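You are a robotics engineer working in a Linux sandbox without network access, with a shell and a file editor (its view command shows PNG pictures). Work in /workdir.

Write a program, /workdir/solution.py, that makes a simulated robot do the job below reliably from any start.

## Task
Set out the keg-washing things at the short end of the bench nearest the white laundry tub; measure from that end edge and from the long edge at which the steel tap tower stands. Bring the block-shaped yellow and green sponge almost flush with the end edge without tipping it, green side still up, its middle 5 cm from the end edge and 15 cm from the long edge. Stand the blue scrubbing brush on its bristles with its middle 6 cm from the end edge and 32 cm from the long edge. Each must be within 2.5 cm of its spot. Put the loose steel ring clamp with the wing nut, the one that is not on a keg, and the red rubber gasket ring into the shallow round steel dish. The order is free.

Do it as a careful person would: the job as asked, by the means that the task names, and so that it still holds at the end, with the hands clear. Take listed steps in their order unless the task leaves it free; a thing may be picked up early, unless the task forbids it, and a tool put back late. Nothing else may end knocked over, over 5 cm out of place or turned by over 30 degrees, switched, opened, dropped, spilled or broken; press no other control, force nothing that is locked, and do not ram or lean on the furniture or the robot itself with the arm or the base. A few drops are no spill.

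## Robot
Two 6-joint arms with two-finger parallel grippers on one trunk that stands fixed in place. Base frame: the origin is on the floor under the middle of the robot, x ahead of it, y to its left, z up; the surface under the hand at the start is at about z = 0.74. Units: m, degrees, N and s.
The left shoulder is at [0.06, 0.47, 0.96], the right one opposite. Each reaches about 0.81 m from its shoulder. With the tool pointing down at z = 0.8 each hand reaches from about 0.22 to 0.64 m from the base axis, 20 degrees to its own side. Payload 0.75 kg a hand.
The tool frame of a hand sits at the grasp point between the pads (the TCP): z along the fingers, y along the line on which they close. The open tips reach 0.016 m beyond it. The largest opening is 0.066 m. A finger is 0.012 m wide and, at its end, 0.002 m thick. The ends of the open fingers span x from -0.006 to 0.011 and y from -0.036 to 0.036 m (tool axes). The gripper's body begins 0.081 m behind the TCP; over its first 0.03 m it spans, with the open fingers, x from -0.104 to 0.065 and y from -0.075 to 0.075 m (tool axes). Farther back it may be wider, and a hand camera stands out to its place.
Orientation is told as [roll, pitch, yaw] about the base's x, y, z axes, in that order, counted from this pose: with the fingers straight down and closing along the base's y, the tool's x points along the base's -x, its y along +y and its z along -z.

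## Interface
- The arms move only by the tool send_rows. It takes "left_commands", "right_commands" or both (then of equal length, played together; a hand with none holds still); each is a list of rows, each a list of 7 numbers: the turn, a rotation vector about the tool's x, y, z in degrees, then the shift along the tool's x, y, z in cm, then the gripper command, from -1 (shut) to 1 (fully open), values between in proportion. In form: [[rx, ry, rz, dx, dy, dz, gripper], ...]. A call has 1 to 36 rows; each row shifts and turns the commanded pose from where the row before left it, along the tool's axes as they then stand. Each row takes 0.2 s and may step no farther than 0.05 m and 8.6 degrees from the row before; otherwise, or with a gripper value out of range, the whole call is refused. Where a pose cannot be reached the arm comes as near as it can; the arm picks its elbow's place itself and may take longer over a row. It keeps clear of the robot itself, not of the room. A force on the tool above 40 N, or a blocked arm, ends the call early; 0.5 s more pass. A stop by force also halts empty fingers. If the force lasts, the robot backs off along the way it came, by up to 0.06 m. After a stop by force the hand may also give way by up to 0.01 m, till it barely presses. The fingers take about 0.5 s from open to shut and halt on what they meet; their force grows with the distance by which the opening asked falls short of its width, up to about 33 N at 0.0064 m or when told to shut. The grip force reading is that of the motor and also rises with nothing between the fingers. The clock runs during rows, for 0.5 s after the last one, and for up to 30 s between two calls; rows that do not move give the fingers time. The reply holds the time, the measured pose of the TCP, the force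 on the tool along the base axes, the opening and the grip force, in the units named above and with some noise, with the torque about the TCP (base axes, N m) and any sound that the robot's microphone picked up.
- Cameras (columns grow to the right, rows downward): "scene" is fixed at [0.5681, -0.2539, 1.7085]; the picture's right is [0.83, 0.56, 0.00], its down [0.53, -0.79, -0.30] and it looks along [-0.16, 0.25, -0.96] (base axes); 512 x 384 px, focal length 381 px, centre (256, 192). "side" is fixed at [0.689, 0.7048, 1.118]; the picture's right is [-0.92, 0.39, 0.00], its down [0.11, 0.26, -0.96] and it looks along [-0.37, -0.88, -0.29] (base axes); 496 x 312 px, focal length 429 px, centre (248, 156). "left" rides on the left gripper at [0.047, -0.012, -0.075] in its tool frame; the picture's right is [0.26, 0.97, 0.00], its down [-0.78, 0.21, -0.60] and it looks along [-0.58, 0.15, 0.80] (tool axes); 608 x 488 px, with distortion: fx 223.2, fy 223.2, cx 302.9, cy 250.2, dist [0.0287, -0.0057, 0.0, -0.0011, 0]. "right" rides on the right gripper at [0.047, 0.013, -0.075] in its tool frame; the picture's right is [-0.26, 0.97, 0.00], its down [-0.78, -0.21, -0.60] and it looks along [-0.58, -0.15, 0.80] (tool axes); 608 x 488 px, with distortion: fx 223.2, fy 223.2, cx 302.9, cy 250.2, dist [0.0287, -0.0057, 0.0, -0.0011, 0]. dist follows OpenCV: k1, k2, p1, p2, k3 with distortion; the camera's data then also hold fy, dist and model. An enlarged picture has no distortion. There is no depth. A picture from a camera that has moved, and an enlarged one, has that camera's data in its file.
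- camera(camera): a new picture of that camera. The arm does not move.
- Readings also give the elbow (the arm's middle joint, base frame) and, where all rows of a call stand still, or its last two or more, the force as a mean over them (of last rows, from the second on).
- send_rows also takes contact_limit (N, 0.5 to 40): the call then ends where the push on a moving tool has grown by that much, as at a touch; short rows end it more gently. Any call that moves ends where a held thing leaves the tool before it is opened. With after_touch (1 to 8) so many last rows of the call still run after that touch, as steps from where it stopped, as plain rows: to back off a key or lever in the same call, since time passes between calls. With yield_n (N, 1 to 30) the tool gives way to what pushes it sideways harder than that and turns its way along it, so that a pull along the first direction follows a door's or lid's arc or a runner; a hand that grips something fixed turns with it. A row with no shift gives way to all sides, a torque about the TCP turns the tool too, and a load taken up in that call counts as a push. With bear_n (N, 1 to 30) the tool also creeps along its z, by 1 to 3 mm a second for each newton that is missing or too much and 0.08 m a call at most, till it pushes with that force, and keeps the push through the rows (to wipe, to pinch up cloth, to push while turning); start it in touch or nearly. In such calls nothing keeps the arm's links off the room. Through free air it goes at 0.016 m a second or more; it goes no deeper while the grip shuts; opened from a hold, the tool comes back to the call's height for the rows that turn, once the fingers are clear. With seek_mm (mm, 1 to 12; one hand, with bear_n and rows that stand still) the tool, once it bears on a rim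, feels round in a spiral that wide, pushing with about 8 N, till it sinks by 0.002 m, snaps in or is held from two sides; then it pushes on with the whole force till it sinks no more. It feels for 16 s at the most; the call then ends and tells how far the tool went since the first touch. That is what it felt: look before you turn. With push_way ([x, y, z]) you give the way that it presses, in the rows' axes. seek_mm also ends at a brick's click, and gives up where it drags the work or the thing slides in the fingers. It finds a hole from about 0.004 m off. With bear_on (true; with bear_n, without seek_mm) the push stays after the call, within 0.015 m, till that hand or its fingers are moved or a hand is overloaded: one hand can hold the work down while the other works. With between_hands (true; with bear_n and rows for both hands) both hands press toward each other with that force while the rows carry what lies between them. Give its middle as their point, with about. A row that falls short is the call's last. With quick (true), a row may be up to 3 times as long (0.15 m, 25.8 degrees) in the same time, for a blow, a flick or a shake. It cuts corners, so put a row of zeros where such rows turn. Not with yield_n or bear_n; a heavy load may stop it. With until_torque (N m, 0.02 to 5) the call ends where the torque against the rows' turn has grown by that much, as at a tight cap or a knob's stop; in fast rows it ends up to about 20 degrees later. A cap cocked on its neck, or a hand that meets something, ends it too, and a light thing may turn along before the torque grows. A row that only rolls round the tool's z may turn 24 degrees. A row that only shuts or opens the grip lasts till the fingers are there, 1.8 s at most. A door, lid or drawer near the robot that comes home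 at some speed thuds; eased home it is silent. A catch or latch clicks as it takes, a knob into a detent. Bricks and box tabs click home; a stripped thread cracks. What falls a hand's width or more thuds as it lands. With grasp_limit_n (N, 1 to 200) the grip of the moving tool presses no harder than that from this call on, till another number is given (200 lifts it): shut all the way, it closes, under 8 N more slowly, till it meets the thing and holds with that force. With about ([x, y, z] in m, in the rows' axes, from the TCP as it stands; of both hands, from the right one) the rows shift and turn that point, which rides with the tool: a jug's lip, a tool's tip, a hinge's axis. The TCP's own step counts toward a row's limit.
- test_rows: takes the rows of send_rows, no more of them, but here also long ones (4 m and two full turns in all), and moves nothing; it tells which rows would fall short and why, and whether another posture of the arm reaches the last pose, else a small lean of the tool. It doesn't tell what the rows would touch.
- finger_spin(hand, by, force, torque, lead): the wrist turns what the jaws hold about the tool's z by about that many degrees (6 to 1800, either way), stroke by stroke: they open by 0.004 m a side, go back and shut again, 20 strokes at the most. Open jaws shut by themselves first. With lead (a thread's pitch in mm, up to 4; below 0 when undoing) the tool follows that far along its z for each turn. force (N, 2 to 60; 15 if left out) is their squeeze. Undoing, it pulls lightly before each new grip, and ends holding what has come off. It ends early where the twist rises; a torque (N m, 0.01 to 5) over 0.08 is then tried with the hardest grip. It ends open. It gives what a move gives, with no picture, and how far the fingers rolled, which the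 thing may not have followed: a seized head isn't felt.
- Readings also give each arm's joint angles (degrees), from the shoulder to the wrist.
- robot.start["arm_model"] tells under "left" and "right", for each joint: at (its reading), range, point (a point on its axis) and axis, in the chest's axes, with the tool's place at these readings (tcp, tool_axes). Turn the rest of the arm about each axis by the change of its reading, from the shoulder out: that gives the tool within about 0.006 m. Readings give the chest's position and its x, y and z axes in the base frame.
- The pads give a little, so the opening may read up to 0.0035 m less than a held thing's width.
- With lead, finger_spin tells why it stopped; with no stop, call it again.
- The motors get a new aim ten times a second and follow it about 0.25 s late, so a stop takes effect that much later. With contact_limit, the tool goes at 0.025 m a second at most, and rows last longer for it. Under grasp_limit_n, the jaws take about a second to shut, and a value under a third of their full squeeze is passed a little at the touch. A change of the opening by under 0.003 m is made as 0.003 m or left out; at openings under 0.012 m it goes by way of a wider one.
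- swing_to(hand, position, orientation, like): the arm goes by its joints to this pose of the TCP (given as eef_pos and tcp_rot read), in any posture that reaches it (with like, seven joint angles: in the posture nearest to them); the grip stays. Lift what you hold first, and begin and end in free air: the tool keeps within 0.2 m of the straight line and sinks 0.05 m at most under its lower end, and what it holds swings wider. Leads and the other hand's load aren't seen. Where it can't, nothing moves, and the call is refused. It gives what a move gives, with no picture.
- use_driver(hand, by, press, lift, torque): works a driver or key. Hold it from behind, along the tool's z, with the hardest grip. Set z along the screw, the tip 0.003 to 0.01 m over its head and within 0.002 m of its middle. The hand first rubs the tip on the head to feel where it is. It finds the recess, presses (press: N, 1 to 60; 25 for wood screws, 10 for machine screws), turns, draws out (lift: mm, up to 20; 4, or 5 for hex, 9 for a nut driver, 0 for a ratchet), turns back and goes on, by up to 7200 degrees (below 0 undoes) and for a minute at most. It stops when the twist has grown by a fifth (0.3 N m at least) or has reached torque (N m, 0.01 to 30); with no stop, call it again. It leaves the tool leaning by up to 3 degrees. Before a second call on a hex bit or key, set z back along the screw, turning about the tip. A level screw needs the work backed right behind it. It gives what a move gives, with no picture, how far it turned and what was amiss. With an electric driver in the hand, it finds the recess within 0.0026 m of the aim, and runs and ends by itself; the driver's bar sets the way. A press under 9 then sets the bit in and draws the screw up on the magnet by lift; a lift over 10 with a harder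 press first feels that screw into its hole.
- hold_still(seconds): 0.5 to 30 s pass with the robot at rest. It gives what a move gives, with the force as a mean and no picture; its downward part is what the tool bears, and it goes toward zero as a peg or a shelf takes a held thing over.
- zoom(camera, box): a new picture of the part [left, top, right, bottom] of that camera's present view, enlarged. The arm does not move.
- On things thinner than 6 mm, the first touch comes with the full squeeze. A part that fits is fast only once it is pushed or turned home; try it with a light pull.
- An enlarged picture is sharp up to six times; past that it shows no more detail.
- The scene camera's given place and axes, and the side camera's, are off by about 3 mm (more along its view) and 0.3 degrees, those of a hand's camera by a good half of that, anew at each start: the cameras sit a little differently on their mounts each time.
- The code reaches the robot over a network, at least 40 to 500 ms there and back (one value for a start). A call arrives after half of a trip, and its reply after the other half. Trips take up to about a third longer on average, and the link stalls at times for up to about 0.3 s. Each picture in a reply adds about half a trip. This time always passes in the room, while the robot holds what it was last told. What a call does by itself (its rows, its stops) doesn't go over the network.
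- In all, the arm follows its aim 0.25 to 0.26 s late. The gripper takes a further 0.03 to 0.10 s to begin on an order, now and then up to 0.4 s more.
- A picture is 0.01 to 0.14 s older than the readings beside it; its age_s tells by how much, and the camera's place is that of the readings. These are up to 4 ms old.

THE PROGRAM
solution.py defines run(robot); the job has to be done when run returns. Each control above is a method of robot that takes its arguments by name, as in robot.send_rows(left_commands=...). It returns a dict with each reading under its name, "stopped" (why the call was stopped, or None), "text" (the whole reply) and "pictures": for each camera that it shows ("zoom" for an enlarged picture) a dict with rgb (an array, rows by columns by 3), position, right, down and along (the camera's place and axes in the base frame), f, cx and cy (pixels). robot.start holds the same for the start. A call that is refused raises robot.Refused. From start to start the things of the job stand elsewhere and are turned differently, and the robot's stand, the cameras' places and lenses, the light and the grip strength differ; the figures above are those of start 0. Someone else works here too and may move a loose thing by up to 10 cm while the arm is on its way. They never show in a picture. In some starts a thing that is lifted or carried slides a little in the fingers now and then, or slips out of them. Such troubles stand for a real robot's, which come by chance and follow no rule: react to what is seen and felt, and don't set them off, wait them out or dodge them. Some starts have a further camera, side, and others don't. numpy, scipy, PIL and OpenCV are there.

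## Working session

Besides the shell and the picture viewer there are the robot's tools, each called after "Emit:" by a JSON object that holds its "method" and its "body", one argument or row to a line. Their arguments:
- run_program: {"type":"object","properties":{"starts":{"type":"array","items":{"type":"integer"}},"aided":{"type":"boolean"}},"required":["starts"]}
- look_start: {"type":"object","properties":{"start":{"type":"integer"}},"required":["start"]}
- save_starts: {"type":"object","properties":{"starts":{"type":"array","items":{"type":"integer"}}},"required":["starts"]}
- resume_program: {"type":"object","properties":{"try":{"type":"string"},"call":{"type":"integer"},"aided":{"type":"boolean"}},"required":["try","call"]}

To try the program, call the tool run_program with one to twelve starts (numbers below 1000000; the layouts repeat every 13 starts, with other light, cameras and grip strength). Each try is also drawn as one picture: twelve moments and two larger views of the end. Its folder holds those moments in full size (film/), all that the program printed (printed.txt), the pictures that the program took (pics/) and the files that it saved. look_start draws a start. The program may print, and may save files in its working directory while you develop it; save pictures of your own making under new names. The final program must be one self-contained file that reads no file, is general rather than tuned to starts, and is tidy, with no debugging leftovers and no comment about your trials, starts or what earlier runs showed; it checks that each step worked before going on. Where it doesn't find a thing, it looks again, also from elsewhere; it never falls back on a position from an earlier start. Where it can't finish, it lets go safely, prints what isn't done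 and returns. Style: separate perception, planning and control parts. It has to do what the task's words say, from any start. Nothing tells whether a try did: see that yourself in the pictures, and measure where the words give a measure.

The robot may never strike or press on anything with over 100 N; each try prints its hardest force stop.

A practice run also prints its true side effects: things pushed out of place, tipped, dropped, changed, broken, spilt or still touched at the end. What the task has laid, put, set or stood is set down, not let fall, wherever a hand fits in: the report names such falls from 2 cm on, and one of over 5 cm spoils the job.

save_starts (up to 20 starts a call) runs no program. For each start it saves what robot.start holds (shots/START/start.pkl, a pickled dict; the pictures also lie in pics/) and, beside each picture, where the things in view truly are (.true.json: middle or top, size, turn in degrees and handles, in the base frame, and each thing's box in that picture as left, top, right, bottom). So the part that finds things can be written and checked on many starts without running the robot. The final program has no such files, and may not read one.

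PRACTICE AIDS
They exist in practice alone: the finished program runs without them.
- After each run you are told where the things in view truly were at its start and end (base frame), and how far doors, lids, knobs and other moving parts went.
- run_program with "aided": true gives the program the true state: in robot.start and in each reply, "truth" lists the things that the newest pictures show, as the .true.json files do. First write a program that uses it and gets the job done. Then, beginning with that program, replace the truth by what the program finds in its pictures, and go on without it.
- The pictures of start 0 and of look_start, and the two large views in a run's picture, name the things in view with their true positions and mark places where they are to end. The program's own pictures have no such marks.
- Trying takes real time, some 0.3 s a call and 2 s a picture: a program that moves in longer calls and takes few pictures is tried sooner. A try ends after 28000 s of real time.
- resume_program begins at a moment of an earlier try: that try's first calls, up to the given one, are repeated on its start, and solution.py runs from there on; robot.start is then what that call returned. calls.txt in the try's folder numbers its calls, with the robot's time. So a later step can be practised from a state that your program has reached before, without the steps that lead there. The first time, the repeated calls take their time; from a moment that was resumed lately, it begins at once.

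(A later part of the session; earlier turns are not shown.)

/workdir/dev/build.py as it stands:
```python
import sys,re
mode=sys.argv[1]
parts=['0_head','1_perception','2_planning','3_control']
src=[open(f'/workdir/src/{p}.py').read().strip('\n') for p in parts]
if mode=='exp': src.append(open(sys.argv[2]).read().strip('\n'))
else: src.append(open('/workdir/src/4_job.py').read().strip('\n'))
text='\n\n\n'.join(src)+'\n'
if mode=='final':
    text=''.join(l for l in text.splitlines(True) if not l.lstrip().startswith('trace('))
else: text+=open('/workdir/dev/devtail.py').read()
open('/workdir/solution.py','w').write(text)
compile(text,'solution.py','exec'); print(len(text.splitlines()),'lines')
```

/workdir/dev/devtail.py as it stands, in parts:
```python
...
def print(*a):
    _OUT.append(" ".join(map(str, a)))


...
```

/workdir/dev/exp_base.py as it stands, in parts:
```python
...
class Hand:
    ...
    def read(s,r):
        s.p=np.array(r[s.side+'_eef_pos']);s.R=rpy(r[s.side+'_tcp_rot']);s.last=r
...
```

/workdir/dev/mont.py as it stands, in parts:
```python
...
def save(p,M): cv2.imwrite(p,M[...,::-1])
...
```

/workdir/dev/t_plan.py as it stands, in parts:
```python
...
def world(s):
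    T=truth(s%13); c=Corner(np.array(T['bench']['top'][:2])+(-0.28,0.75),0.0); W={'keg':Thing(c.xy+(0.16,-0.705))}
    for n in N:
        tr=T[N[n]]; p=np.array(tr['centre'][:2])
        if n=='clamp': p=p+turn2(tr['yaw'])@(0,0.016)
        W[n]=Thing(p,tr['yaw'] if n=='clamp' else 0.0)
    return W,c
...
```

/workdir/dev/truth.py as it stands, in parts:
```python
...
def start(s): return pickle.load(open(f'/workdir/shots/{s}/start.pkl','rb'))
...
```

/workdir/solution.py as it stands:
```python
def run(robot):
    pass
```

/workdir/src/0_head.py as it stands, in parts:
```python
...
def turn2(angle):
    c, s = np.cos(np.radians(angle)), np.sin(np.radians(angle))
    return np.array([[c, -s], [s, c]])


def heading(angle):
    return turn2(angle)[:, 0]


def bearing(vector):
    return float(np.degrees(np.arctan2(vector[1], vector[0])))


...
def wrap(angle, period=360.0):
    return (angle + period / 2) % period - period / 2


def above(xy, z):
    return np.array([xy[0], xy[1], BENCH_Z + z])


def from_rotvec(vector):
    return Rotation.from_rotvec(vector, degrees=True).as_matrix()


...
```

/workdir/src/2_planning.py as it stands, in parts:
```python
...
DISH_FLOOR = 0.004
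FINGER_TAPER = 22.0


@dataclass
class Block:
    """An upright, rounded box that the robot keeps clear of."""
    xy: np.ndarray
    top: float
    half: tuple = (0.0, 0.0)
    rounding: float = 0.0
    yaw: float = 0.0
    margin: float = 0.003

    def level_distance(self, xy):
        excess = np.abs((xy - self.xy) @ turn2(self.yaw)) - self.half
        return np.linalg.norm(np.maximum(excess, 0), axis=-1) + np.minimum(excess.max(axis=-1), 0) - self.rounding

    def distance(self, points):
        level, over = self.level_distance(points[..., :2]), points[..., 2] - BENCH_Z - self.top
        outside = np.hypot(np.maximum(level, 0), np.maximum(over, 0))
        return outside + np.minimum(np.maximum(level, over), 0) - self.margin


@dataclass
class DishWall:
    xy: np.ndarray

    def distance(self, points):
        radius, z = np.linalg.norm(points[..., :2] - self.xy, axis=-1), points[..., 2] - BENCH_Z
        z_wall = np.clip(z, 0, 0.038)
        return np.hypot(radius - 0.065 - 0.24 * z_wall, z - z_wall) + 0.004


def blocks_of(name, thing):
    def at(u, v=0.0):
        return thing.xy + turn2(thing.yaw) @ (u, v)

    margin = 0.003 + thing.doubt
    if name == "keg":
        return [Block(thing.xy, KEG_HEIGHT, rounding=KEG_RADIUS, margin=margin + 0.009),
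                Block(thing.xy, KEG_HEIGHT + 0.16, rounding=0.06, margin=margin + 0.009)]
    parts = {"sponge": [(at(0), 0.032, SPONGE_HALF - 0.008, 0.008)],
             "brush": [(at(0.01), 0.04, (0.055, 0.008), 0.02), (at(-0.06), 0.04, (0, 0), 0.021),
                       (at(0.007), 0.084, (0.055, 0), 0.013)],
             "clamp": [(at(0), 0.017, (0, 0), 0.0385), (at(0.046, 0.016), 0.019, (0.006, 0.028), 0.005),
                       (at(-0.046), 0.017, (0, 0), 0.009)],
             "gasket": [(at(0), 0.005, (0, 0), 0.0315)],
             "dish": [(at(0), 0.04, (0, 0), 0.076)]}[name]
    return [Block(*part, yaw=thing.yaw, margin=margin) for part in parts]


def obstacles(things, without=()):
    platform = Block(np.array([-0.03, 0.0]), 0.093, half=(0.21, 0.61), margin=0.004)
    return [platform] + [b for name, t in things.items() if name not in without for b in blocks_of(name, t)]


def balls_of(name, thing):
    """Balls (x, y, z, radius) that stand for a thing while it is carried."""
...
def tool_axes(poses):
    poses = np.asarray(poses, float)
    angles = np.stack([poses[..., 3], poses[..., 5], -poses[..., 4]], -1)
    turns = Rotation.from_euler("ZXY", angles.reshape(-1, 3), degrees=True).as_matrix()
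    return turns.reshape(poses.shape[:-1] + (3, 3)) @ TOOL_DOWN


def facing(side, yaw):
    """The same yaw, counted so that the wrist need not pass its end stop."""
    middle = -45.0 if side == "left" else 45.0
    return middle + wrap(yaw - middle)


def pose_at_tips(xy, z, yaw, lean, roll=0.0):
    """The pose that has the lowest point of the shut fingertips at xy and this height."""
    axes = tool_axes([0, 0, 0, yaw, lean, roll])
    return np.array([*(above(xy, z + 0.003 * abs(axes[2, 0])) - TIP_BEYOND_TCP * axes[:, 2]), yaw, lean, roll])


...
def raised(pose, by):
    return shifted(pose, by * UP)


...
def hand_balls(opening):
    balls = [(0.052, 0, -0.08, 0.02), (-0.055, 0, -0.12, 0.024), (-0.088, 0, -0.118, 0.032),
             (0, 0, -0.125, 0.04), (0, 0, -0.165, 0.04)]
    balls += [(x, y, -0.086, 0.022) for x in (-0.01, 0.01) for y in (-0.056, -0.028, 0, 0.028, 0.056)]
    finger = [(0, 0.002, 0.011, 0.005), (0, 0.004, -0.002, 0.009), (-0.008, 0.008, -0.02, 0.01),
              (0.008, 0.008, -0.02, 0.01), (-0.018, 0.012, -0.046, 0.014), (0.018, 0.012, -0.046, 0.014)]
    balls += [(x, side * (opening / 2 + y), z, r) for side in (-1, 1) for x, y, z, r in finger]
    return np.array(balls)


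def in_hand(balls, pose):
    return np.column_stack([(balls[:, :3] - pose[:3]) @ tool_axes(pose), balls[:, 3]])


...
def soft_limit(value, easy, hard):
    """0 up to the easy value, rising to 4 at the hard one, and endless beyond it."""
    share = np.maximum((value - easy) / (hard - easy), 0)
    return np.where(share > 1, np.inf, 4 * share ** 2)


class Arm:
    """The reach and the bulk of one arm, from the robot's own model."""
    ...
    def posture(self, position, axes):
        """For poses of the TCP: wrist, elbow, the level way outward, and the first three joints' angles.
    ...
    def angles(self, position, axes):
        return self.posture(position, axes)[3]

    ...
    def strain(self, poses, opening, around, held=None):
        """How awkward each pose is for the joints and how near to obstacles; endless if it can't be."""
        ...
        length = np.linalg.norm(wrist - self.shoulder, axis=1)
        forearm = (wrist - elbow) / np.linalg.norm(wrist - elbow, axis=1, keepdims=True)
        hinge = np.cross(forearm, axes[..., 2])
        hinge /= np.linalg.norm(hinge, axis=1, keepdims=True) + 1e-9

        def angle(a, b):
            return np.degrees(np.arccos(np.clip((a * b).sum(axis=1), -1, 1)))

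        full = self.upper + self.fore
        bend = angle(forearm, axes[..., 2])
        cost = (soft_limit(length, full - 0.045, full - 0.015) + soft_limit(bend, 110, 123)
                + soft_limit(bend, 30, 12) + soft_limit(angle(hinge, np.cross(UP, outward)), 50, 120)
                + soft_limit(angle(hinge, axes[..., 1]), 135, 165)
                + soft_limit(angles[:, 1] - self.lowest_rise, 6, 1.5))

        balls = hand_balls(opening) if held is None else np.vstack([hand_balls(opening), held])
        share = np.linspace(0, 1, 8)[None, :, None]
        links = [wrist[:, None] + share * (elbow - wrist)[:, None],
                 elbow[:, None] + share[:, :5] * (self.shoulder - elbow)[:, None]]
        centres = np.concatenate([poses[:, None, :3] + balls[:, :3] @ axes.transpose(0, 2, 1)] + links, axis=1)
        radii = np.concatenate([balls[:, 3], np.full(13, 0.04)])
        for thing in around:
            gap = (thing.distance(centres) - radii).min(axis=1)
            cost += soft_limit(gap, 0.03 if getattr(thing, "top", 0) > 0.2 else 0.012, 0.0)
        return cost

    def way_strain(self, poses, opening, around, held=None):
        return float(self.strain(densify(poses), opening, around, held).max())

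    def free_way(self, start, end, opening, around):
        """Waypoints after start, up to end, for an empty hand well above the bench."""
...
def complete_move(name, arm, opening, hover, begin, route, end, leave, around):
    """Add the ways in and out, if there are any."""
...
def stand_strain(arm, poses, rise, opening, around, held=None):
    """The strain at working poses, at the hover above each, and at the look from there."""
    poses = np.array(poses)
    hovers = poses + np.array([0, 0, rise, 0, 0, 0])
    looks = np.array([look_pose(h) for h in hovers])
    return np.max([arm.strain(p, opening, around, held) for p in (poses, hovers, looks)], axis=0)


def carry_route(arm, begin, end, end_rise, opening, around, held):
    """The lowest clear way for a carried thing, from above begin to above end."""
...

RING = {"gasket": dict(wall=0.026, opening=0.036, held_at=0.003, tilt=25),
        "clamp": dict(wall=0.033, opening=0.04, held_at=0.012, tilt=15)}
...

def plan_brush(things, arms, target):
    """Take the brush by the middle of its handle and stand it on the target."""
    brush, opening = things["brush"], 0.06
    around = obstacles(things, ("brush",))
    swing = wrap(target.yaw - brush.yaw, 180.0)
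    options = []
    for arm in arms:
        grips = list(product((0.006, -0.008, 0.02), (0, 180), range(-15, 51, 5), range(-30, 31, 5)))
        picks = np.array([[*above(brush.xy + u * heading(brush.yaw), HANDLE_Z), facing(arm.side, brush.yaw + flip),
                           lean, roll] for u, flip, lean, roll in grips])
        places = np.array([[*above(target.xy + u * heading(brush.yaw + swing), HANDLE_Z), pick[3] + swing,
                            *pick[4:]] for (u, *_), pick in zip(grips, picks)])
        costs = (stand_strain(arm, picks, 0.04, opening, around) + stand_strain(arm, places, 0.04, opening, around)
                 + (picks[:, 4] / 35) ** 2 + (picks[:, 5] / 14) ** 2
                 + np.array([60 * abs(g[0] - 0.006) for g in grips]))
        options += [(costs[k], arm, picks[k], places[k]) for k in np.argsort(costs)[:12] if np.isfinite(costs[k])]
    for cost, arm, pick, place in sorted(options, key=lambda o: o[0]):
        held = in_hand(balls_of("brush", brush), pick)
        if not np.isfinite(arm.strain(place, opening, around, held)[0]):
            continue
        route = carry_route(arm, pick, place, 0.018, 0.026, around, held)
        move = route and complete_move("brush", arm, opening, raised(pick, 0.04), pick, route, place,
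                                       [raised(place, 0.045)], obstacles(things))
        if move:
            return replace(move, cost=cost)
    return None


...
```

```bash
cd /workdir; python dev/build.py dev; cat dev/t_plan.py; cat dev/truth.py; ls runs/015_start10 runs/015_start10/film; python - <<'E'
import pickle,numpy as np
np.set_printoptions(precision=3,suppress=True,linewidth=200)
S=pickle.load(open('shots/10/start.pkl','rb'))
m=S['arm_model']['right']
for k in m: print(k,np.array(m[k]))
E
```

```text
1386 lines
import sys,time,glob; sys.path.insert(0,'/workdir/dev')
from truth import *
exec(''.join(open(f'/workdir/src/{f}.py').read() for f in ('0_head','1_perception','2_planning')))
N={'sponge':'sponge','brush':'scrubbing brush','clamp':'spare clamp','gasket':'red spare gasket','dish':'steel parts dish'}
def world(s):
    T=truth(s%13); c=Corner(np.array(T['bench']['top'][:2])+(-0.28,0.75),0.0); W={'keg':Thing(c.xy+(0.16,-0.705))}
    for n in N:
        tr=T[N[n]]; p=np.array(tr['centre'][:2])
        if n=='clamp': p=p+turn2(tr['yaw'])@(0,0.016)
        W[n]=Thing(p,tr['yaw'] if n=='clamp' else 0.0)
    return W,c
def show(m,t):
    if m is None: return 'NONE'
    return f"{m.arm.side[0]} {m.cost:.1f} {m.begin[3:].round().astype(int)}->{m.end[3:].round().astype(int)} h{m.route[0][2]-m.begin[2]:.3f} v{len(m.way_in)}{len(m.leave)-2} {time.time()-t:.1f}s"
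if __name__=='__main__':
  for s in range(13):
    W,c=world(s); arms=[Arm(x,start(s)) for x in ('left','right')]; out=f'{s:2d}'
    t=time.time(); out+=' G '+show(plan_ring('gasket',W,arms),t); del W['gasket']
    t=time.time(); out+=' | C '+show(plan_ring('clamp',W,arms),t); del W['clamp']
    t=time.time(); out+=' | B '+show(plan_brush(W,arms,Thing(c.place(*SPOTS['brush']),0.0)),t)
    print(out)
import json,glob,pickle,sys
def truth(s):
    T={}
    for f in glob.glob(f'/workdir/shots/{s}/pics/*.true.json'):
        for t in json.load(open(f))['things']: T[t['name']]=t
    return T
def start(s): return pickle.load(open(f'/workdir/shots/{s}/start.pkl','rb'))
if __name__=='__main__':
  for s in range(20):
    T=truth(s); d=start(s)
    print('==',s,list(d['pictures']),d['left_eef_pos'],d['left_tcp_rot'],d['right_eef_pos'],d['right_tcp_rot'],d['chest position'], d['pictures']['scene']['position'],d['pictures']['scene']['f'])
    for n in T:
        if n in ('bench','sponge','scrubbing brush','spare clamp','steel parts dish','red spare gasket','small keg') or not n.startswith(('small keg','spare clamp')):
            print('   ',{k:v for k,v in T[n].items() if k not in('box','handles','foot_top_z','tilt')})
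runs/015_start10:
calls.txt
film
film.png
printed.txt
solution.py

runs/015_start10/film:
00_146s.png
01_146s.png
02_154s.png
03_154s.png
04_154s.png
05_154s.png
06_164s.png
07_164s.png
08_164s.png
09_164s.png
10_170s.png
11_170s.png
at [55.86 35.32  0.   55.86  0.03 89.98 55.65]
range [[-175.  175.]
 [-104.   70.]
 [   0.    0.]
 [   2.  178.]
 [-175.  175.]
 [-105.  126.]
 [-175.  175.]]
point [[ 0.06  -0.47  -0.048]
 [ 0.06  -0.47   0.   ]
 [ 0.06  -0.47   0.   ]
 [ 0.185 -0.286  0.21 ]
 [ 0.297 -0.121  0.206]
 [ 0.353 -0.038  0.204]
 [ 0.352 -0.04   0.099]]
axis [[ 0.     0.     1.   ]
 [-0.828  0.561  0.   ]
 [ 0.     0.     0.   ]
 [-0.828  0.561  0.   ]
 [ 0.561  0.828 -0.021]
 [-0.828  0.561  0.001]
 [-0.012 -0.017 -1.   ]]
slides [False False False False False False False]
tcp [ 0.351 -0.041  0.004]
tool_axes [[-1.    -0.003  0.011]
 [-0.003  1.    -0.017]
 [-0.011 -0.017 -1.   ]]
```

```bash
cd /workdir; python - <<'E'
from PIL import Image
im=Image.open('runs/015_start10/film/11_170s.png');print(im.size)
im.crop((50,20,370,350)).resize((960,990),Image.LANCZOS).point(lambda v:min(255,int(255*(v/255)**0.55))).save('/tmp/a.png')
E
python - <<'E'
import sys; sys.path.insert(0,'/workdir/dev')
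from t_plan import *
for s in range(13):
    W,c=world(s); print(s,'corner',c.xy.round(3),' '.join(f"{n}={(1000*t.xy).round().astype(int)}"+(f"/{t.yaw:.0f}" if n=='clamp' else '') for n,t in W.items()))
E
```

```text
(640, 400)
0 corner [0.27  0.235] keg=[ 430 -470] sponge=[380 103] brush=[598  57] clamp=[ 345 -305]/163 gasket=[ 438 -214] dish=[ 626 -151]
1 corner [0.27  0.285] keg=[ 430 -420] sponge=[397 130] brush=[590 116] clamp=[ 317 -130]/172 gasket=[ 426 -132] dish=[596 -95]
2 corner [0.27  0.285] keg=[ 430 -420] sponge=[420 146] brush=[573 105] clamp=[ 354 -160]/-164 gasket=[334 -11] dish=[585 -73]
3 corner [0.27  0.235] keg=[ 430 -470] sponge=[327 140] brush=[541  93] clamp=[ 341 -173]/-134 gasket=[326 -97] dish=[ 521 -248]
4 corner [0.27  0.285] keg=[ 430 -420] sponge=[362 158] brush=[590  73] clamp=[ 354 -241]/8 gasket=[360 -52] dish=[ 614 -170]
5 corner [0.27  0.285] keg=[ 430 -420] sponge=[467 125] brush=[642 112] clamp=[ 384 -109]/166 gasket=[301  43] dish=[600 -67]
6 corner [0.27  0.285] keg=[ 430 -420] sponge=[383 184] brush=[627 124] clamp=[ 329 -202]/79 gasket=[366 -51] dish=[ 572 -203]
7 corner [0.27  0.285] keg=[ 430 -420] sponge=[444  20] brush=[510 115] clamp=[ 388 -236]/144 gasket=[ 406 -111] dish=[595 -72]
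8 corner [0.27  0.385] keg=[ 430 -320] sponge=[341 281] brush=[618 172] clamp=[ 331 -162]/168 gasket=[398   9] dish=[556  34]
9 corner [0.32  0.235] keg=[ 480 -470] sponge=[435   9] brush=[580  34] clamp=[ 469 -179]/58 gasket=[ 363 -161] dish=[ 645 -237]
10 corner [0.27  0.335] keg=[ 430 -370] sponge=[304 195] brush=[580 167] clamp=[ 329 -204]/-174 gasket=[348  41] dish=[599 -59]
11 corner [0.27  0.285] keg=[ 430 -420] sponge=[344 130] brush=[572  55] clamp=[ 442 -130]/-111 gasket=[ 313 -117] dish=[ 583 -123]
12 corner [0.27  0.285] keg=[ 430 -420] sponge=[345  92] brush=[602  58] clamp=[ 406 -199]/-158 gasket=[445 -46] dish=[ 625 -148]
```

View /tmp/a.png

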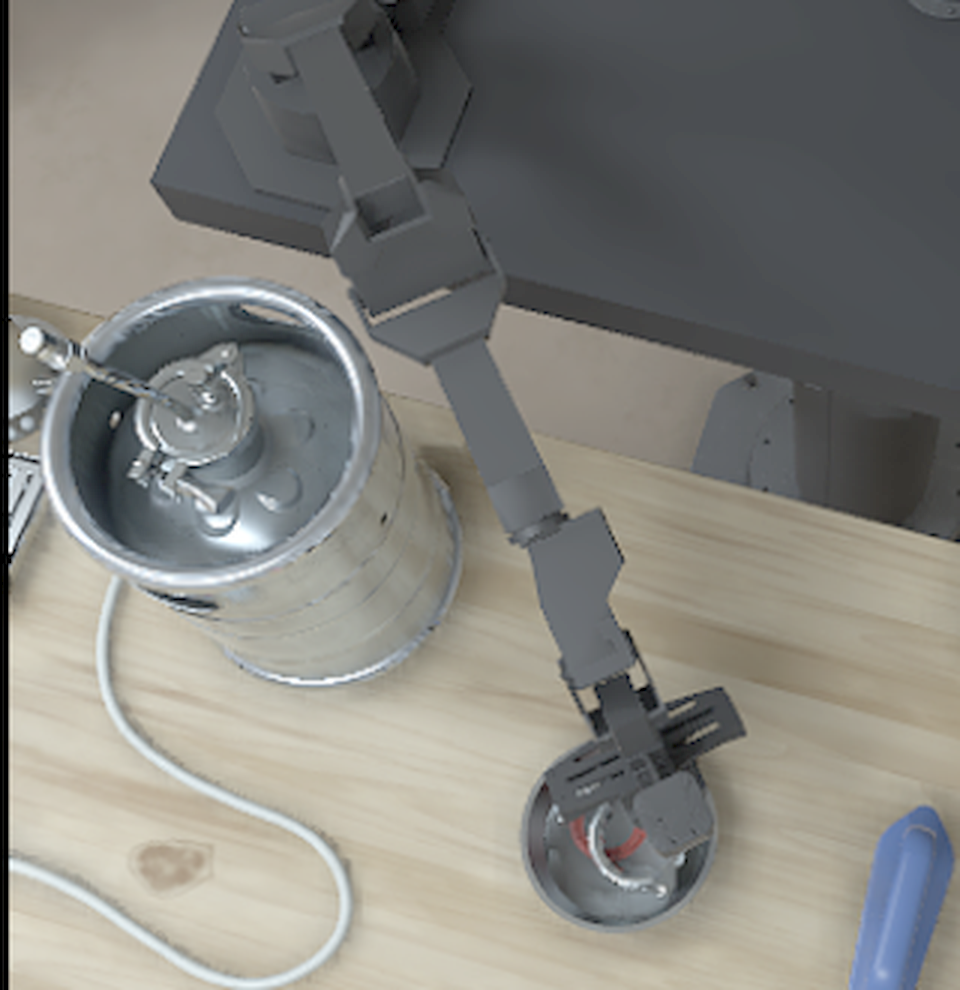

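```bash
cd /workdir; grep -h -B3 "touch" runs/009_*/trace.txt runs/010_*/trace.txt | grep -E "below|touch|grip" | tr '\n' ';' | sed 's/  */ /g' | cut -c1-1800; echo; cat > dev/fric.py <<'E'
import sys,pickle,glob,numpy as np
sys.path.insert(0,'dev')
def fkp(model,q):
    from scipy.spatial.transform import Rotation as Rot
    R=np.eye(3);t=np.zeros(3);P=[]
    for p,a,d in zip(model['point'],model['axis'],np.array(q)-model['at']):
        p=R@p+t;a=R@a;P.append(p)
        r=Rot.from_rotvec(a*d,degrees=True).as_matrix();R=r@R;t=r@(t-p)+p
    return np.array(P)
bins=[0.3,0.45,0.48,0.5,0.52,0.535,0.55,0.56,0.57,0.58,0.6]
print(bins)
for run in sys.argv[1:]:
    L=pickle.load(open(run+'/log.pkl','rb'));S=L[0][1]
    for side in('left','right'):
        D=[]
        for e in L[1:]:
            if e[0]!='send_rows' or e[2]!=side:continue
            r=e[4];P=fkp(S['arm_model'][side],r[side+'_joint angles'])
            D.append((np.linalg.norm(P[5]-P[1]),np.linalg.norm(r[side+'_ft_force']),bool(r['stopped'])))
        D=np.array(D)
        print(run[-11:],side[0],' '.join(f"{D[m,1].max():3.0f}" if (m:=(D[:,0]>a)&(D[:,0]<=b)).any() else '  -' for a,b in zip(bins,bins[1:])),'stops at',D[D[:,2]>0,0].round(3))
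E
python dev/fric.py runs/008_start0 runs/009_* runs/010_*
```

```text
 touch 4; grip gasket 0.0089; touch 42;gasket: the hand did not touch down at the height that it should; touch 3; grip gasket 0.0091; touch 46;gasket: the hand did not touch down at the height that it should; touch 4; grip gasket 0.0091; touch 47;gasket: the hand did not touch down at the height that it should; touch 3; grip gasket 0.0101; touch 45;gasket: the hand did not touch down at the height that it should; touch 3; grip gasket 0.0104; touch 0; touch -4; grip clamp 0.0099; touch -1; grip brush 0.022; touch -4; touch 4; grip gasket 0.0105; touch 48;gasket: the hand did not touch down at the height that it should; touch 4; grip gasket 0.0099; touch 44;gasket: the hand did not touch down at the height that it should; touch 4; grip gasket 0.0109; touch 3; touch -3; touch -6; touch -7; touch -3; grip clamp 0.01; touch 47;clamp: the hand did not touch down at the height that it should; touch -9; grip brush 0.0234; touch -2; touch 3; grip gasket 0.0091; touch 1; touch -1; grip clamp 0.0104; touch 5; grip brush 0.0224; touch 0; touch 4; grip gasket 0.0104; touch 2; touch -2; touch 31;clamp: the hand did not touch down at the height that it should; touch -1; touch 0; grip clamp 0.0104; touch 1; grip brush 0.0224; touch 0; touch 4; grip gasket 0.0091; below 0.31 [2. 0.]; touch 0; touch -1; grip brush 0.0224; touch -1; touch 4; grip gasket 0.0106; below 0.29 [ 0. -2.]; touch 0; touch 1; grip brush 0.0232; touch -3;

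[0.3, 0.45, 0.48, 0.5, 0.52, 0.535, 0.55, 0.56, 0.57, 0.58, 0.6]
/008_start0 l  10   -   -  19  19  29  28  25  25  11 stops at []
/008_start0 r  41  19  21  22  23  27  25  31  33  20 stops at [0.304]
009_start10 l  17  22  22  26  28  29  28   -   -   - stops at []
009_start10 r  18  20  23  26  28  29  33  35  35  36 stops at []
009_start12 l  17  22  23  24  26  26  26  28   -   - stops at []
009_start12 r  26  24  24  28  29  32  32  36  33  37 stops at []
/009_start7 l  20  22  23  26   9  29  11  34  32  35 stops at []
/009_start7 r  17  18  18  21  22  24   -  27  36  32 stops at []
/009_start8 l  15  21  23  24  24  26  25  35  35  31 stops at [0.571]
/009_start8 r  17   -   -   -   -   -   -   -   -   - stops at []
010_start10 l  18  19  22  24  27  25  27   -   -   - stops at []
010_start10 r  21  21   -  24  25  27  30  34  34   - stops at [0.575 0.574]
010_start12 l  22  21  24  27  25  29  31  31   -   - stops at []
010_start12 r  17  18  22  23  23  26  26  32  31  39 stops at [0.586 0.586]
```

```bash
cd /workdir; cp -r src src_v1; python - <<'E'
import re
p='src/2_planning.py'; s=open(p).read()

# --- obstacles carry their own comfort distance and weight
s=s.replace('''    yaw: float = 0.0
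    margin: float = 0.003

    def level_distance''','''    yaw: float = 0.0
    margin: float = 0.003
    comfort: float = 0.012   # the gap from which on it no longer matters
    weight: float = 1.0

    def level_distance''')
s=s.replace('''class DishWall:
    xy: np.ndarray

''','''class DishWall:
    xy: np.ndarray
    comfort: float = 0.01
    weight: float = 1.0

''')
s=s.replace("return np.hypot(radius - 0.065 - 0.24 * z_wall, z - z_wall) + 0.004","return np.hypot(np.minimum(radius - 0.065 - 0.24 * z_wall, 0), z - z_wall) + 0.002")
s=s.replace('''        return [Block(thing.xy, KEG_HEIGHT, rounding=KEG_RADIUS, margin=margin + 0.009),
                Block(thing.xy, KEG_HEIGHT + 0.16, rounding=0.06, margin=margin + 0.009)]''',
'''        return [Block(thing.xy, top, rounding=radius, margin=margin + 0.009, comfort=0.03, weight=2.0)
                for top, radius in ((KEG_HEIGHT, KEG_RADIUS), (KEG_HEIGHT + 0.16, 0.06))]''')

a=s.index("        full = self.upper + self.fore\n"); b=s.index("    def way_strain")
s=s[:a]+'''        full = self.upper + self.fore
        bend = angle(forearm, axes[..., 2])
        cost = (3 * soft_limit(length, full - 0.075, full - 0.015) + soft_limit(bend, 110, 123)
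                + soft_limit(bend, 30, 12) + soft_limit(angle(hinge, np.cross(UP, outward)), 50, 120)
                + soft_limit(angle(hinge, axes[..., 1]), 135, 165)
                + soft_limit(angles[:, 1] - self.lowest_rise, 6, 1.5))

        able = np.isfinite(cost)
        balls = hand_balls(opening) if held is None else np.vstack([hand_balls(opening), held])
        elbow, wrist = elbow[able, None], wrist[able, None]
        centres = np.concatenate([poses[able, None, :3] + balls[:, :3] @ axes[able].transpose(0, 2, 1),
                                  elbow + FOREARM[:, :1] * (wrist - elbow),
                                  elbow + UPPER_ARM[:, :1] * (self.shoulder - elbow)], axis=1)
        radii = np.concatenate([balls[:, 3], FOREARM[:, 1], UPPER_ARM[:, 1]])
        for thing in around:
            gap = (thing.distance(centres) - radii).min(axis=1)
            cost[able] += thing.weight * soft_limit(gap, thing.comfort, 0.0)
        return cost

'''+s[b:]
s=s.replace('''FINGER_TAPER = 22.0
''','''FINGER_TAPER = 22.0
# Balls that cover the links: the share of the way from the elbow, and the radius.
FOREARM = np.array([(0, 0.052), (0.1, 0.051), (0.2, 0.046), (0.32, 0.041), (0.45, 0.034), (0.6, 0.03), (0.74, 0.038),
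                    (0.87, 0.036), (1, 0.036)])
UPPER_ARM = np.array([(0.12, 0.05), (0.25, 0.05), (0.4, 0.05), (0.55, 0.05)])
''')

a=s.index("RING = {"); b=s.index("def plan_brush")
s=s[:a]+'''@dataclass
class Ring:
    wall: float       # the radius at which it is gripped
    angles: tuple     # where on its wall the fingers may go
    opening: float
    held_at: float    # the height of the hold
    middle: tuple     # the centre of the smallest circle around it
    slack: float      # how far that may be from the middle of the dish


RINGS = {"gasket": Ring(0.026, tuple(range(0, 360, 15)), 0.036, 0.003, (0, 0), 0.016),
         "clamp": Ring(0.033, (70, 85, 100, 115, -70, -85, -100, -115), 0.04, 0.012, (0.007, 0.012), 0.005)}
RING_RELEASE = 0.022
RING_LEANS = (0, 10, 20, 28, 36, 44, 52)
OVER_DISH = 0.06


def ring_picks(name, ring, arm, around):
    """Poses with one finger in the ring's hole and one outside, and their costs."""
    spec, picks = RINGS[name], []
    for angle, side, lean in product(spec.angles, (-90, 90), RING_LEANS):
        yaw = ring.yaw + angle + side
        ahead = spec.held_at * np.tan(np.radians(lean))
        tips = ring.xy + spec.wall * heading(ring.yaw + angle) + ahead * heading(yaw)
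        picks.append(pose_at_tips(tips, 0.0, facing(arm.side, yaw), lean))
    picks = np.array(picks)
    costs = stand_strain(arm, picks, 0.035, spec.opening, around)
    return picks, costs + (picks[:, 4] / 36) ** 2 + np.abs(picks[:, 3] - facing(arm.side, 0)) / 400


def ring_place(name, ring, pick, dish, arm, around):
    """The best pose in which to let a ring go in the dish, and its cost.

    The ring may be held aslant, so long as its middle has only a little way left to settle.
    """
    spec = RINGS[name]
    middle = (above(ring.xy + turn2(ring.yaw) @ spec.middle, 0) - pick[:3]) @ tool_axes(pick)
    tips = [(x, y, TIP_BEYOND_TCP, 0) for x in (-0.005, 0.005) for y in (-RING_RELEASE / 2, RING_RELEASE / 2)]
    balls = np.vstack([in_hand(balls_of(name, ring), pick), tips])
    outward = bearing(dish.xy - arm.shoulder[:2])
    poses = np.array([(0, 0, 0, facing(arm.side, outward + aside), lean, roll)
                      for aside, lean, roll in product(range(-72, 73, 12), RING_LEANS, range(-20, 21, 10))], float)
    axes = tool_axes(poses)
    lowest = (axes[:, 2] @ balls[:, :3].T - balls[:, 3]).min(axis=1)
    poses[:, :2] = dish.xy - axes[:, :2] @ middle
    poses[:, 2] = BENCH_Z + DISH_FLOOR - lowest
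    settle = axes[:, 2] @ middle - lowest
    asides = [(0, 0)] + [spec.slack * heading(outward + angle) for angle in range(0, 360, 60)]
    shifts = np.array([(*aside, lift, 0, 0, 0) for aside in asides for lift in (0, 0.005)])
    costs = (soft_limit(settle[:, None] + shifts[:, 2], 0.002, 0.015) + np.abs(poses[:, 3:4] - pick[3]) / 150
             + (poses[:, 5:] / 30) ** 2 + 100 * shifts[:, 2] + 0.3 * shifts[:, :2].any(axis=1)).ravel()
    poses = (poses[:, None] + shifts).reshape(-1, 6)[np.isfinite(costs)]
    costs = costs[np.isfinite(costs)]
    strains = arm.strain(poses, RING_RELEASE, around)
    few = np.argsort(costs + strains)[:12]
    costs = costs[few] + stand_strain(arm, poses[few], OVER_DISH, RING_RELEASE, around)
    return poses[few[np.argmin(costs)]], costs.min()


def plan_ring(name, things, arms, avoid=()):
    """Take a ring by its wall and lay it in the dish. Grips that failed before are avoided."""
    ring, dish, opening = things[name], things["dish"], RINGS[name].opening
    at_ring = obstacles(things, (name,)) + (blocks_of(name, ring)[1:] if name == "clamp" else [])
    at_dish = obstacles(things, (*RINGS, "dish")) + [DishWall(dish.xy)]
    options = []
    for arm in arms:
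        picks, costs = ring_picks(name, ring, arm, at_ring)
        for side, yaw in avoid:
            costs += 2.0 * (side == arm.side) * (np.abs(wrap(picks[:, 3] - yaw)) < 12)
        for lean in RING_LEANS:
            alike = np.flatnonzero((picks[:, 4] == lean) & np.isfinite(costs))
            for k in alike[np.argsort(costs[alike])[:4]]:
                place, cost = ring_place(name, ring, picks[k], dish, arm, at_dish)
                options.append((costs[k] + cost, arm, picks[k], place))
    around = obstacles(things)
    for cost, arm, pick, place in sorted((o for o in options if np.isfinite(o[0])), key=lambda o: o[0]):
        held = in_hand(balls_of(name, ring), pick)
        route = carry_route(arm, pick, place, OVER_DISH, 0.012, obstacles(things, (name,)), held)
        move = route and complete_move(name, arm, opening, raised(pick, 0.035), pick, route, place,
                                       [raised(place, OVER_DISH)], around)
        from_dish = move and arm.free_way(move.way_out[0], move.way_in[-1], opening, around)
        if from_dish:
            return replace(move, to_dish=move.way_out[-2::-1], way_in=from_dish, cost=cost)
    return None


'''+s[b:]
open(p,'w').write(s)
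E
cat > dev/t_ring.py <<'E'
import sys; sys.path.insert(0,'/workdir/dev')
from t_plan import *
def info(m,W,t):
    if m is None: return 'NONE'
    a=m.arm; out=f"{a.side[0]} {m.cost:4.1f} {m.begin[3:].round().astype(int)}->{m.end[3:].round().astype(int)}"
    for p in (m.begin,m.end):
        w,e,_,_=a.posture(p[:3],tool_axes(p))
        B=hand_balls(0.03);C=np.vstack([p[:3]+B[:,:3]@tool_axes(p).T,e+FOREARM[:,:1]*(w-e)]);r=np.concatenate([B[:,3],FOREARM[:,1]])
        k=blocks_of('keg',W['keg'])[0]
        out+=f" L{1000*np.linalg.norm(w-a.shoulder):.0f} k{1000*((k.distance(C)-r).min()+k.margin):.0f}"
    B=hand_balls(0.022);C=m.end[:3]+B[:,:3]@tool_axes(m.end).T
    out+=f" rim{1000*((DishWall(W['dish'].xy).distance(C)-B[:,3]).min()-0.002):.0f}"
    mid=(above(W[m.name].xy,0)-m.begin[:3])@tool_axes(m.begin); q=m.end[:3]+tool_axes(m.end)@mid
    out+=f" fall{1000*(q[2]-BENCH_Z-DISH_FLOOR):.0f}"
    return out+f" {time.time()-t:.1f}s"
if __name__=='__main__':
  for s in map(int,sys.argv[1:]) if sys.argv[1:] else range(13):
    W,c=world(s); arms=[Arm(x,start(s)) for x in ('left','right')]; out=f'{s:2d}'
    t=time.time(); out+=' G '+info(plan_ring('gasket',W,arms),W,t); del W['gasket']
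    t=time.time(); out+=' | C '+info(plan_ring('clamp',W,arms),W,t); del W['clamp']
    print(out)
E
python dev/t_ring.py
```

```text
 0 G r  1.9 [15 10  0]->[17 28  0] L432 k80 L543 k41 rim7 fall8 1.8s | C r  4.5 [-27  28   0]->[17 36 10] L322 k41 L541 k36 rim9 fall14 0.6s
 1 G r  2.6 [ 0 20  0]->[ 11  36 -10] L428 k68 L529 k39 rim4 fall9 1.5s | C r  4.3 [147  28   0]->[ 11  44 -20] L476 k51 L531 k44 rim6 fall14 0.9s
 2 G r  2.3 [ 0 20  0]->[ 25  36 -10] L478 k163 L531 k43 rim5 fall9 1.8s | C r  3.8 [171  20   0]->[ 13  36 -10] L495 k52 L538 k40 rim6 fall11 0.6s
 3 G r  0.2 [ 0 10  0]->[ 2 20  0] L460 k174 L458 k46 rim12 fall5 2.9s | C r  1.7 [51  0  0]->[14 10  0] L407 k141 L492 k37 rim8 fall9 1.1s
 4 G r  5.0 [-15  20   0]->[-20  36  10] L519 k148 L545 k28 rim3 fall9 2.2s | C r  8.3 [ 3 28  0]->[-20  36  10] L325 k48 L544 k21 rim8 fall7 0.9s
 5 G r  3.1 [15 20  0]->[ 25  36 -10] L502 k178 L546 k39 rim5 fall9 1.6s | C r  6.2 [-39  28   0]->[25 36 10] L523 k128 L557 k35 rim8 fall13 0.6s
 6 G r  2.3 [ 0 20  0]->[-20  36 -10] L457 k140 L518 k36 rim7 fall9 2.7s | C r  5.8 [-76  28   0]->[-44  36   0] L413 k78 L528 k26 rim4 fall8 1.0s
 7 G r  2.6 [ 0 20  0]->[ 25  36 -10] L431 k92 L539 k39 rim5 fall9 1.5s | C r  6.2 [-31  20   0]->[37 36  0] L413 k41 L551 k35 rim4 fall14 0.5s
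 8 G l  1.9 [-30  20   0]->[-29  36  10] L495 k182 L540 k205 rim7 fall9 2.0s | C l  9.2 [-37  36   0]->[-29  36  10] L571 k50 L541 k219 rim7 fall10 0.5s
 9 G r  1.4 [-15  20   0]->[ -2  28 -10] L378 k138 L537 k40 rim10 fall6 2.0s | C r  2.6 [68 20  0]->[-2 28  0] L427 k81 L541 k40 rim7 fall7 0.8s
10 G r  9.5 [15 20  0]->[ 13  44 -20] L519 k128 L546 k31 rim-1 fall14 1.4s | C r 10.9 [-19  28   0]->[13 44 10] L380 k53 L559 k25 rim4 fall17 0.5s
11 G r  1.6 [ 0 20  0]->[-2 28 10] L420 k165 L538 k37 rim7 fall6 2.1s | C r  4.6 [74 20  0]->[22 36  0] L436 k51 L526 k37 rim5 fall14 0.5s
12 G r  6.1 [ 0 20  0]->[ -6  36 -10] L506 k99 L552 k27 rim4 fall9 2.0s | C r  7.7 [-3 28  0]->[-6 44 10] L400 k68 L551 k31 rim4 fall17 0.6s
```

```bash
cd /workdir; python - <<'E'
import sys; sys.path.insert(0,'/workdir/dev')
from t_plan import *
for xy in ((0.561,-0.022),(0.567,-0.023)):
  p=np.array([*xy,0.762,45,26,1])
  for d,o in (((0.586,-0.059),0.0095),((0.598,-0.057),0.0095),((0.572,-0.05),0.04)):
    B=hand_balls(o);C=p[:3]+B[:,:3]@tool_axes(p).T
    g=DishWall(np.array(d)).distance(C)-B[:,3]-0.002
    print(xy,d,o,(1000*g.min()).round(1),B[g.argmin()])
E
ls runs/010_start10/pics | head -30; python -c "
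from PIL import Image
import glob
fs=['shots/10/pics/000_side.png','shots/0/pics/000_side.png']
im=Image.new('RGB',(992,624*1))
for k,f in enumerate(fs[:1]): im.paste(Image.open(f).resize((992,624),Image.LANCZOS).point(lambda v:int(255*(v/255)**0.6)),(0,0))
im.save('/tmp/a.png')"
```

```text
(0.561, -0.022) (0.586, -0.059) 0.0095 5.4 [ 0.018    0.01675 -0.046    0.014  ]
(0.561, -0.022) (0.598, -0.057) 0.0095 -1.9 [ 0.008    0.01275 -0.02     0.01   ]
(0.561, -0.022) (0.572, -0.05) 0.04 6.8 [ 0.018  0.032 -0.046  0.014]
(0.567, -0.023) (0.586, -0.059) 0.0095 8.6 [ 0.018    0.01675 -0.046    0.014  ]
(0.567, -0.023) (0.598, -0.057) 0.0095 3.7 [ 0.008    0.01275 -0.02     0.01   ]
(0.567, -0.023) (0.572, -0.05) 0.04 10.2 [ 0.018  0.032 -0.046  0.014]
000_left.json
000_left.png
000_right.json
000_right.png
000_scene.json
000_scene.png
000_side.json
000_side.png
004_scene.json
004_scene.png
007_right.json
007_right.png
009_right.json
009_right.png
013_right.json
013_right.png
044_right.json
044_right.png
067_scene.json
067_scene.png
070_right.json
070_right.png
072_right.json
072_right.png
076_right.json
076_right.png
125_scene.json
125_scene.png
127_left.json
127_left.png
```

View /tmp/a.png

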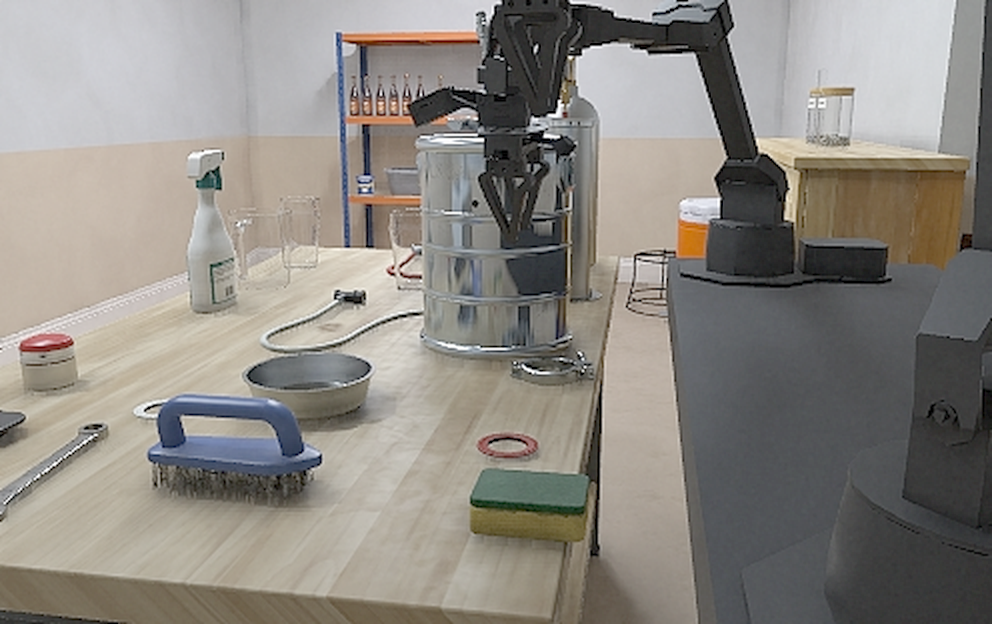

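```bash
cd /workdir; python - <<'E'
import sys; sys.path.insert(0,'/workdir/dev')
from t_plan import *
def edge(o,w,t):
    s=np.linspace(0,1,30)[:,None]
    return np.vstack([np.array([sx*0.006,sy*(o/2+0.002*k),0.016])*(1-s)+s*np.array([sx*w,sy*(o/2+t*k),-0.046]) for sx in(-1,1) for sy in (-1,1) for k in (0,1)])
for w,t in ((0.028,0.015),(0.03,0.02),(0.031,0.025),(0.034,0.027)):
  out=[]
  for xy in ((0.561,-0.022),(0.567,-0.023)):
    p=np.array([*xy,0.762,45,26,1])
    for d,o in (((0.586,-0.059),0.0095),((0.572,-0.05),0.04)):
        C=p[:3]+edge(o,w,t)@tool_axes(p).T
        r=np.linalg.norm(C[:,:2]-d,axis=1);z=C[:,2]-0.74
        m=z<0.041
        out.append(1000*(0.065+0.24*z[m]-r[m]).min())
  print(w,t,np.round(out,1))
E
python - <<'E'
from PIL import Image
import glob
ims=[Image.open(f'/workdir/runs/010_start10/pics/{n}').point(lambda v:int(255*(v/255)**0.55)) for n in ('072_right.png','076_right.png')]
im=Image.new('RGB',(1216,488))
for k,i in enumerate(ims): im.paste(i,(608*k,0))
im.save('/tmp/a.png')
E
```

```text
0.028 0.015 [ 9.3 11.6 15.3 14.7]
0.03 0.02 [ 5.2  7.5 11.1 13.3]
0.031 0.025 [0.3 3.6 6.3 9.4]
0.034 0.027 [-2.2  0.1  3.7  6. ]
```

View /tmp/a.png

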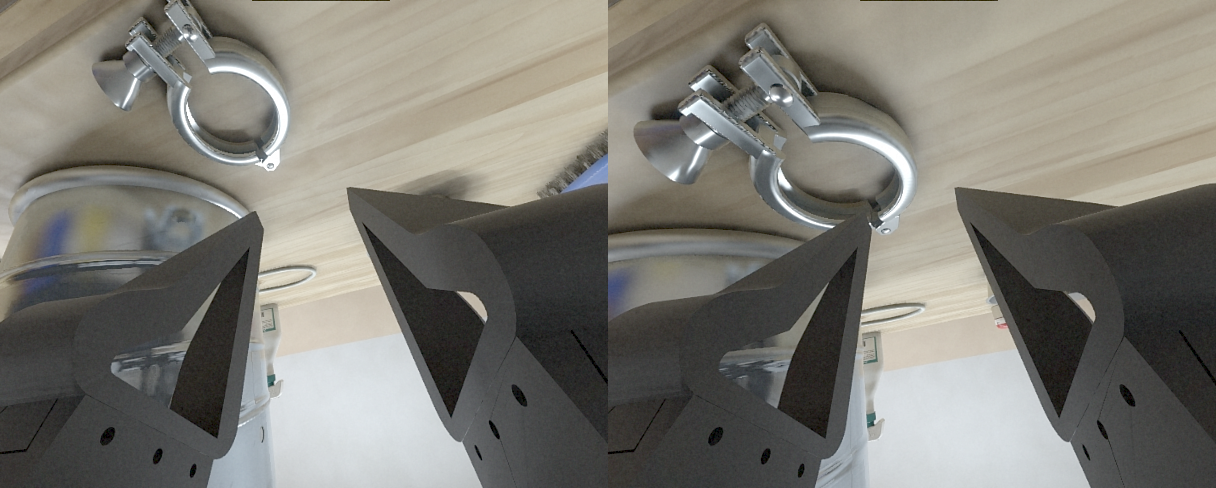

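```bash
cd /workdir; python - <<'E'
p='src/2_planning.py'; s=open(p).read()
a=s.index("    finger = [(0, 0.002"); b=s.index("    return np.array(balls)")
s=s[:a]+'''    for z in (0.012, 0.004, -0.005, -0.015, -0.027, -0.04, -0.056):
        share = min((TIP_BEYOND_TCP - z) / 0.062, 1)
        half_width, thickness = 0.006 + 0.027 * share, 0.002 + 0.024 * share
        radius = thickness / 2 + 0.002
        balls += [(sx * (half_width - 0.75 * radius), sy * (opening / 2 + 0.6 * thickness), z, radius)
                  for sx in (-1, 1) for sy in (-1, 1)]
'''+s[b:]
s=s.replace("settle = axes[:, 2] @ middle - lowest","settle = axes[:, 2] @ centre - lowest")
s=s.replace("    middle = (above(ring.xy + turn2(ring.yaw) @ spec.middle, 0) - pick[:3]) @ tool_axes(pick)\n",
"    centre, middle = ((above(xy, 0) - pick[:3]) @ tool_axes(pick)\n                      for xy in (ring.xy, ring.xy + turn2(ring.yaw) @ spec.middle))\n")
open(p,'w').write(s)
E
python dev/t_ring.py
```

```text
 0 G r  2.1 [-15  20   0]->[  5  36 -10] L391 k47 L540 k46 rim6 fall9 2.8s | C r  9.3 [-42  28   0]->[ 5 36 10] L348 k31 L548 k46 rim7 fall13 0.8s
 1 G r  2.7 [ 0 20  0]->[ 11  36 -10] L428 k68 L545 k36 rim6 fall9 2.4s | C r  6.6 [147  20   0]->[ -1  36 -10] L469 k69 L551 k40 rim3 fall11 1.2s
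 2 G r  2.4 [15 20  0]->[13 36 10] L505 k168 L544 k42 rim6 fall9 2.8s | C r  5.8 [171  20   0]->[ 13  36 -10] L495 k52 L543 k39 rim4 fall11 0.9s
 3 G r  0.4 [ 0 10  0]->[ 2 20  0] L460 k174 L458 k46 rim6 fall5 4.5s | C r  2.3 [56 10  0]->[-46  20   0] L381 k88 L474 k40 rim15 fall9 1.4s
 4 G r  6.6 [ 0 28  0]->[ -8  36 -20] L441 k155 L544 k27 rim2 fall10 3.7s | C r  8.7 [ 3 20  0]->[-32  36  20] L341 k42 L537 k26 rim9 fall14 1.1s
 5 G r  4.3 [15 20  0]->[ 25  36 -10] L502 k178 L546 k39 rim2 fall9 2.2s | C r  7.5 [161  20   0]->[13 36 10] L488 k37 L549 k37 rim10 fall14 0.7s
 6 G r  2.5 [ 0 20  0]->[-20  36 -10] L457 k140 L518 k36 rim5 fall9 3.8s | C r  5.7 [104  10   0]->[-32  28  10] L334 k49 L522 k28 rim10 fall12 1.1s
 7 G r  3.4 [15 20  0]->[13 36 10] L454 k115 L552 k39 rim6 fall9 2.2s | C r 10.8 [-16  28   0]->[25 36 10] L382 k49 L558 k31 rim7 fall12 0.6s
 8 G l  2.0 [-30  20   0]->[-29  36  10] L495 k182 L540 k205 rim6 fall9 3.0s | C l 23.5 [-37  28   0]->[-29  36  10] L590 k33 L544 k217 rim7 fall13 0.5s
 9 G r  1.4 [-15  20   0]->[ -2  28 -10] L378 k138 L537 k40 rim7 fall6 2.9s | C r  2.8 [83 20  0]->[-14  28  10] L433 k65 L535 k38 rim9 fall7 0.9s
10 G r 10.8 [15 20  0]->[ 13  44 -20] L519 k128 L562 k30 rim1 fall14 2.2s | C r 21.0 [-19  28   0]->[13 36 10] L380 k53 L574 k14 rim3 fall13 0.6s
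11 G r  1.7 [ 0 20  0]->[ 10  28 -10] L374 k122 L535 k35 rim6 fall6 2.9s | C r  7.6 [44 20  0]->[10 28 10] L442 k76 L543 k28 rim6 fall13 0.7s
12 G r  7.7 [ 0 28  0]->[-30  36  20] L533 k121 L549 k26 rim2 fall10 2.8s | C r 15.5 [-3 28  0]->[-6 36 10] L400 k68 L564 k20 rim4 fall13 0.7s
```

```bash
cd /workdir; python - <<'E'
p='src/2_planning.py'; s=open(p).read()
s=s.replace("(70, 85, 100, 115, -70, -85, -100, -115)","(*range(-150, -39, 10), *range(60, 151, 10))")
s=s.replace("z - z_wall) + 0.002","z - z_wall) + 0.006").replace("comfort: float = 0.01\n","comfort: float = 0.014\n")
s=s.replace("RING_LEANS = (0, 10, 20, 28, 36, 44, 52)","RING_LEANS = (0, 10, 20, 26, 32, 38, 44, 50)")
open(p,'w').write(s)
E
sed -i 's/.min()-0.002)/.min()-0.006)/' dev/t_ring.py; python dev/t_ring.py
```

```text
 0 G r  1.9 [-15  26   0]->[ 17  32 -10] L381 k51 L535 k40 rim4 fall5 3.8s | C r  6.8 [-67  38   0]->[ 5 38 10] L398 k39 L541 k49 rim2 fall11 1.6s
 1 G r  2.5 [ 0 26  0]->[ 11  38 -10] L415 k70 L540 k37 rim2 fall7 3.3s | C r  5.5 [-58  32   0]->[11 38 10] L504 k149 L543 k40 rim2 fall11 1.7s
 2 G r  2.2 [ 0 26  0]->[ 25  32 -10] L470 k172 L543 k41 rim4 fall5 3.9s | C r  5.1 [156  20   0]->[ 13  38 -10] L485 k43 L541 k39 rim4 fall12 1.7s
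 3 G r  0.3 [ 0 10  0]->[ 2 20  0] L460 k174 L458 k46 rim6 fall5 6.2s | C r  1.8 [-4 20  0]->[-10  10   0] L397 k157 L509 k40 rim2 fall6 2.8s
 4 G r  5.4 [-15  26   0]->[-20  38  10] L516 k158 L533 k26 rim-0 fall7 4.8s | C r  8.0 [-2 26  0]->[-20  38  10] L337 k50 L541 k24 rim8 fall11 2.3s
 5 G r  3.5 [15 26  0]->[ 25  38 -10] L490 k187 L541 k39 rim-0 fall7 3.2s | C r  6.7 [126  20   0]->[ 13  38 -10] L509 k38 L551 k36 rim2 fall12 1.2s
 6 G r  2.5 [ 0 26  0]->[-20  38 -10] L448 k149 L515 k38 rim2 fall7 5.8s | C r  5.6 [109  10   0]->[-32  32  10] L335 k44 L520 k36 rim8 fall14 2.0s
 7 G r  3.1 [15 20  0]->[13 32 10] L454 k115 L546 k36 rim3 fall7 3.4s | C r  8.5 [-86  38   0]->[25 38 10] L505 k40 L544 k34 rim2 fall11 1.4s
 8 G l  1.8 [-15  26   0]->[-29  32 -10] L522 k133 L541 k200 rim8 fall5 4.9s | C l  9.4 [-62  38   0]->[-29  38  10] L564 k41 L536 k218 rim2 fall11 1.5s
 9 G r  1.2 [-15  26   0]->[-14  32  10] L421 k189 L538 k39 rim7 fall5 4.8s | C r  2.7 [88 26  0]->[-14  32  10] L426 k45 L533 k43 rim7 fall7 1.8s
10 G r  8.5 [ 0 20  0]->[  1  44 -10] L531 k134 L551 k32 rim-4 fall12 3.2s | C r 11.8 [-44  32   0]->[13 44 10] L424 k45 L552 k24 rim-1 fall14 1.4s
11 G r  1.7 [-15  26   0]->[-14  32  10] L437 k173 L538 k43 rim4 fall5 4.7s | C r  3.2 [-71  26   0]->[ -2  32 -10] L524 k96 L531 k39 rim3 fall9 2.2s
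12 G r  6.4 [ 0 32  0]->[-18  38  10] L527 k127 L553 k28 rim-1 fall5 4.3s | C r  8.2 [-28  32   0]->[-6 44 10] L442 k89 L547 k33 rim-0 fall14 1.9s
```

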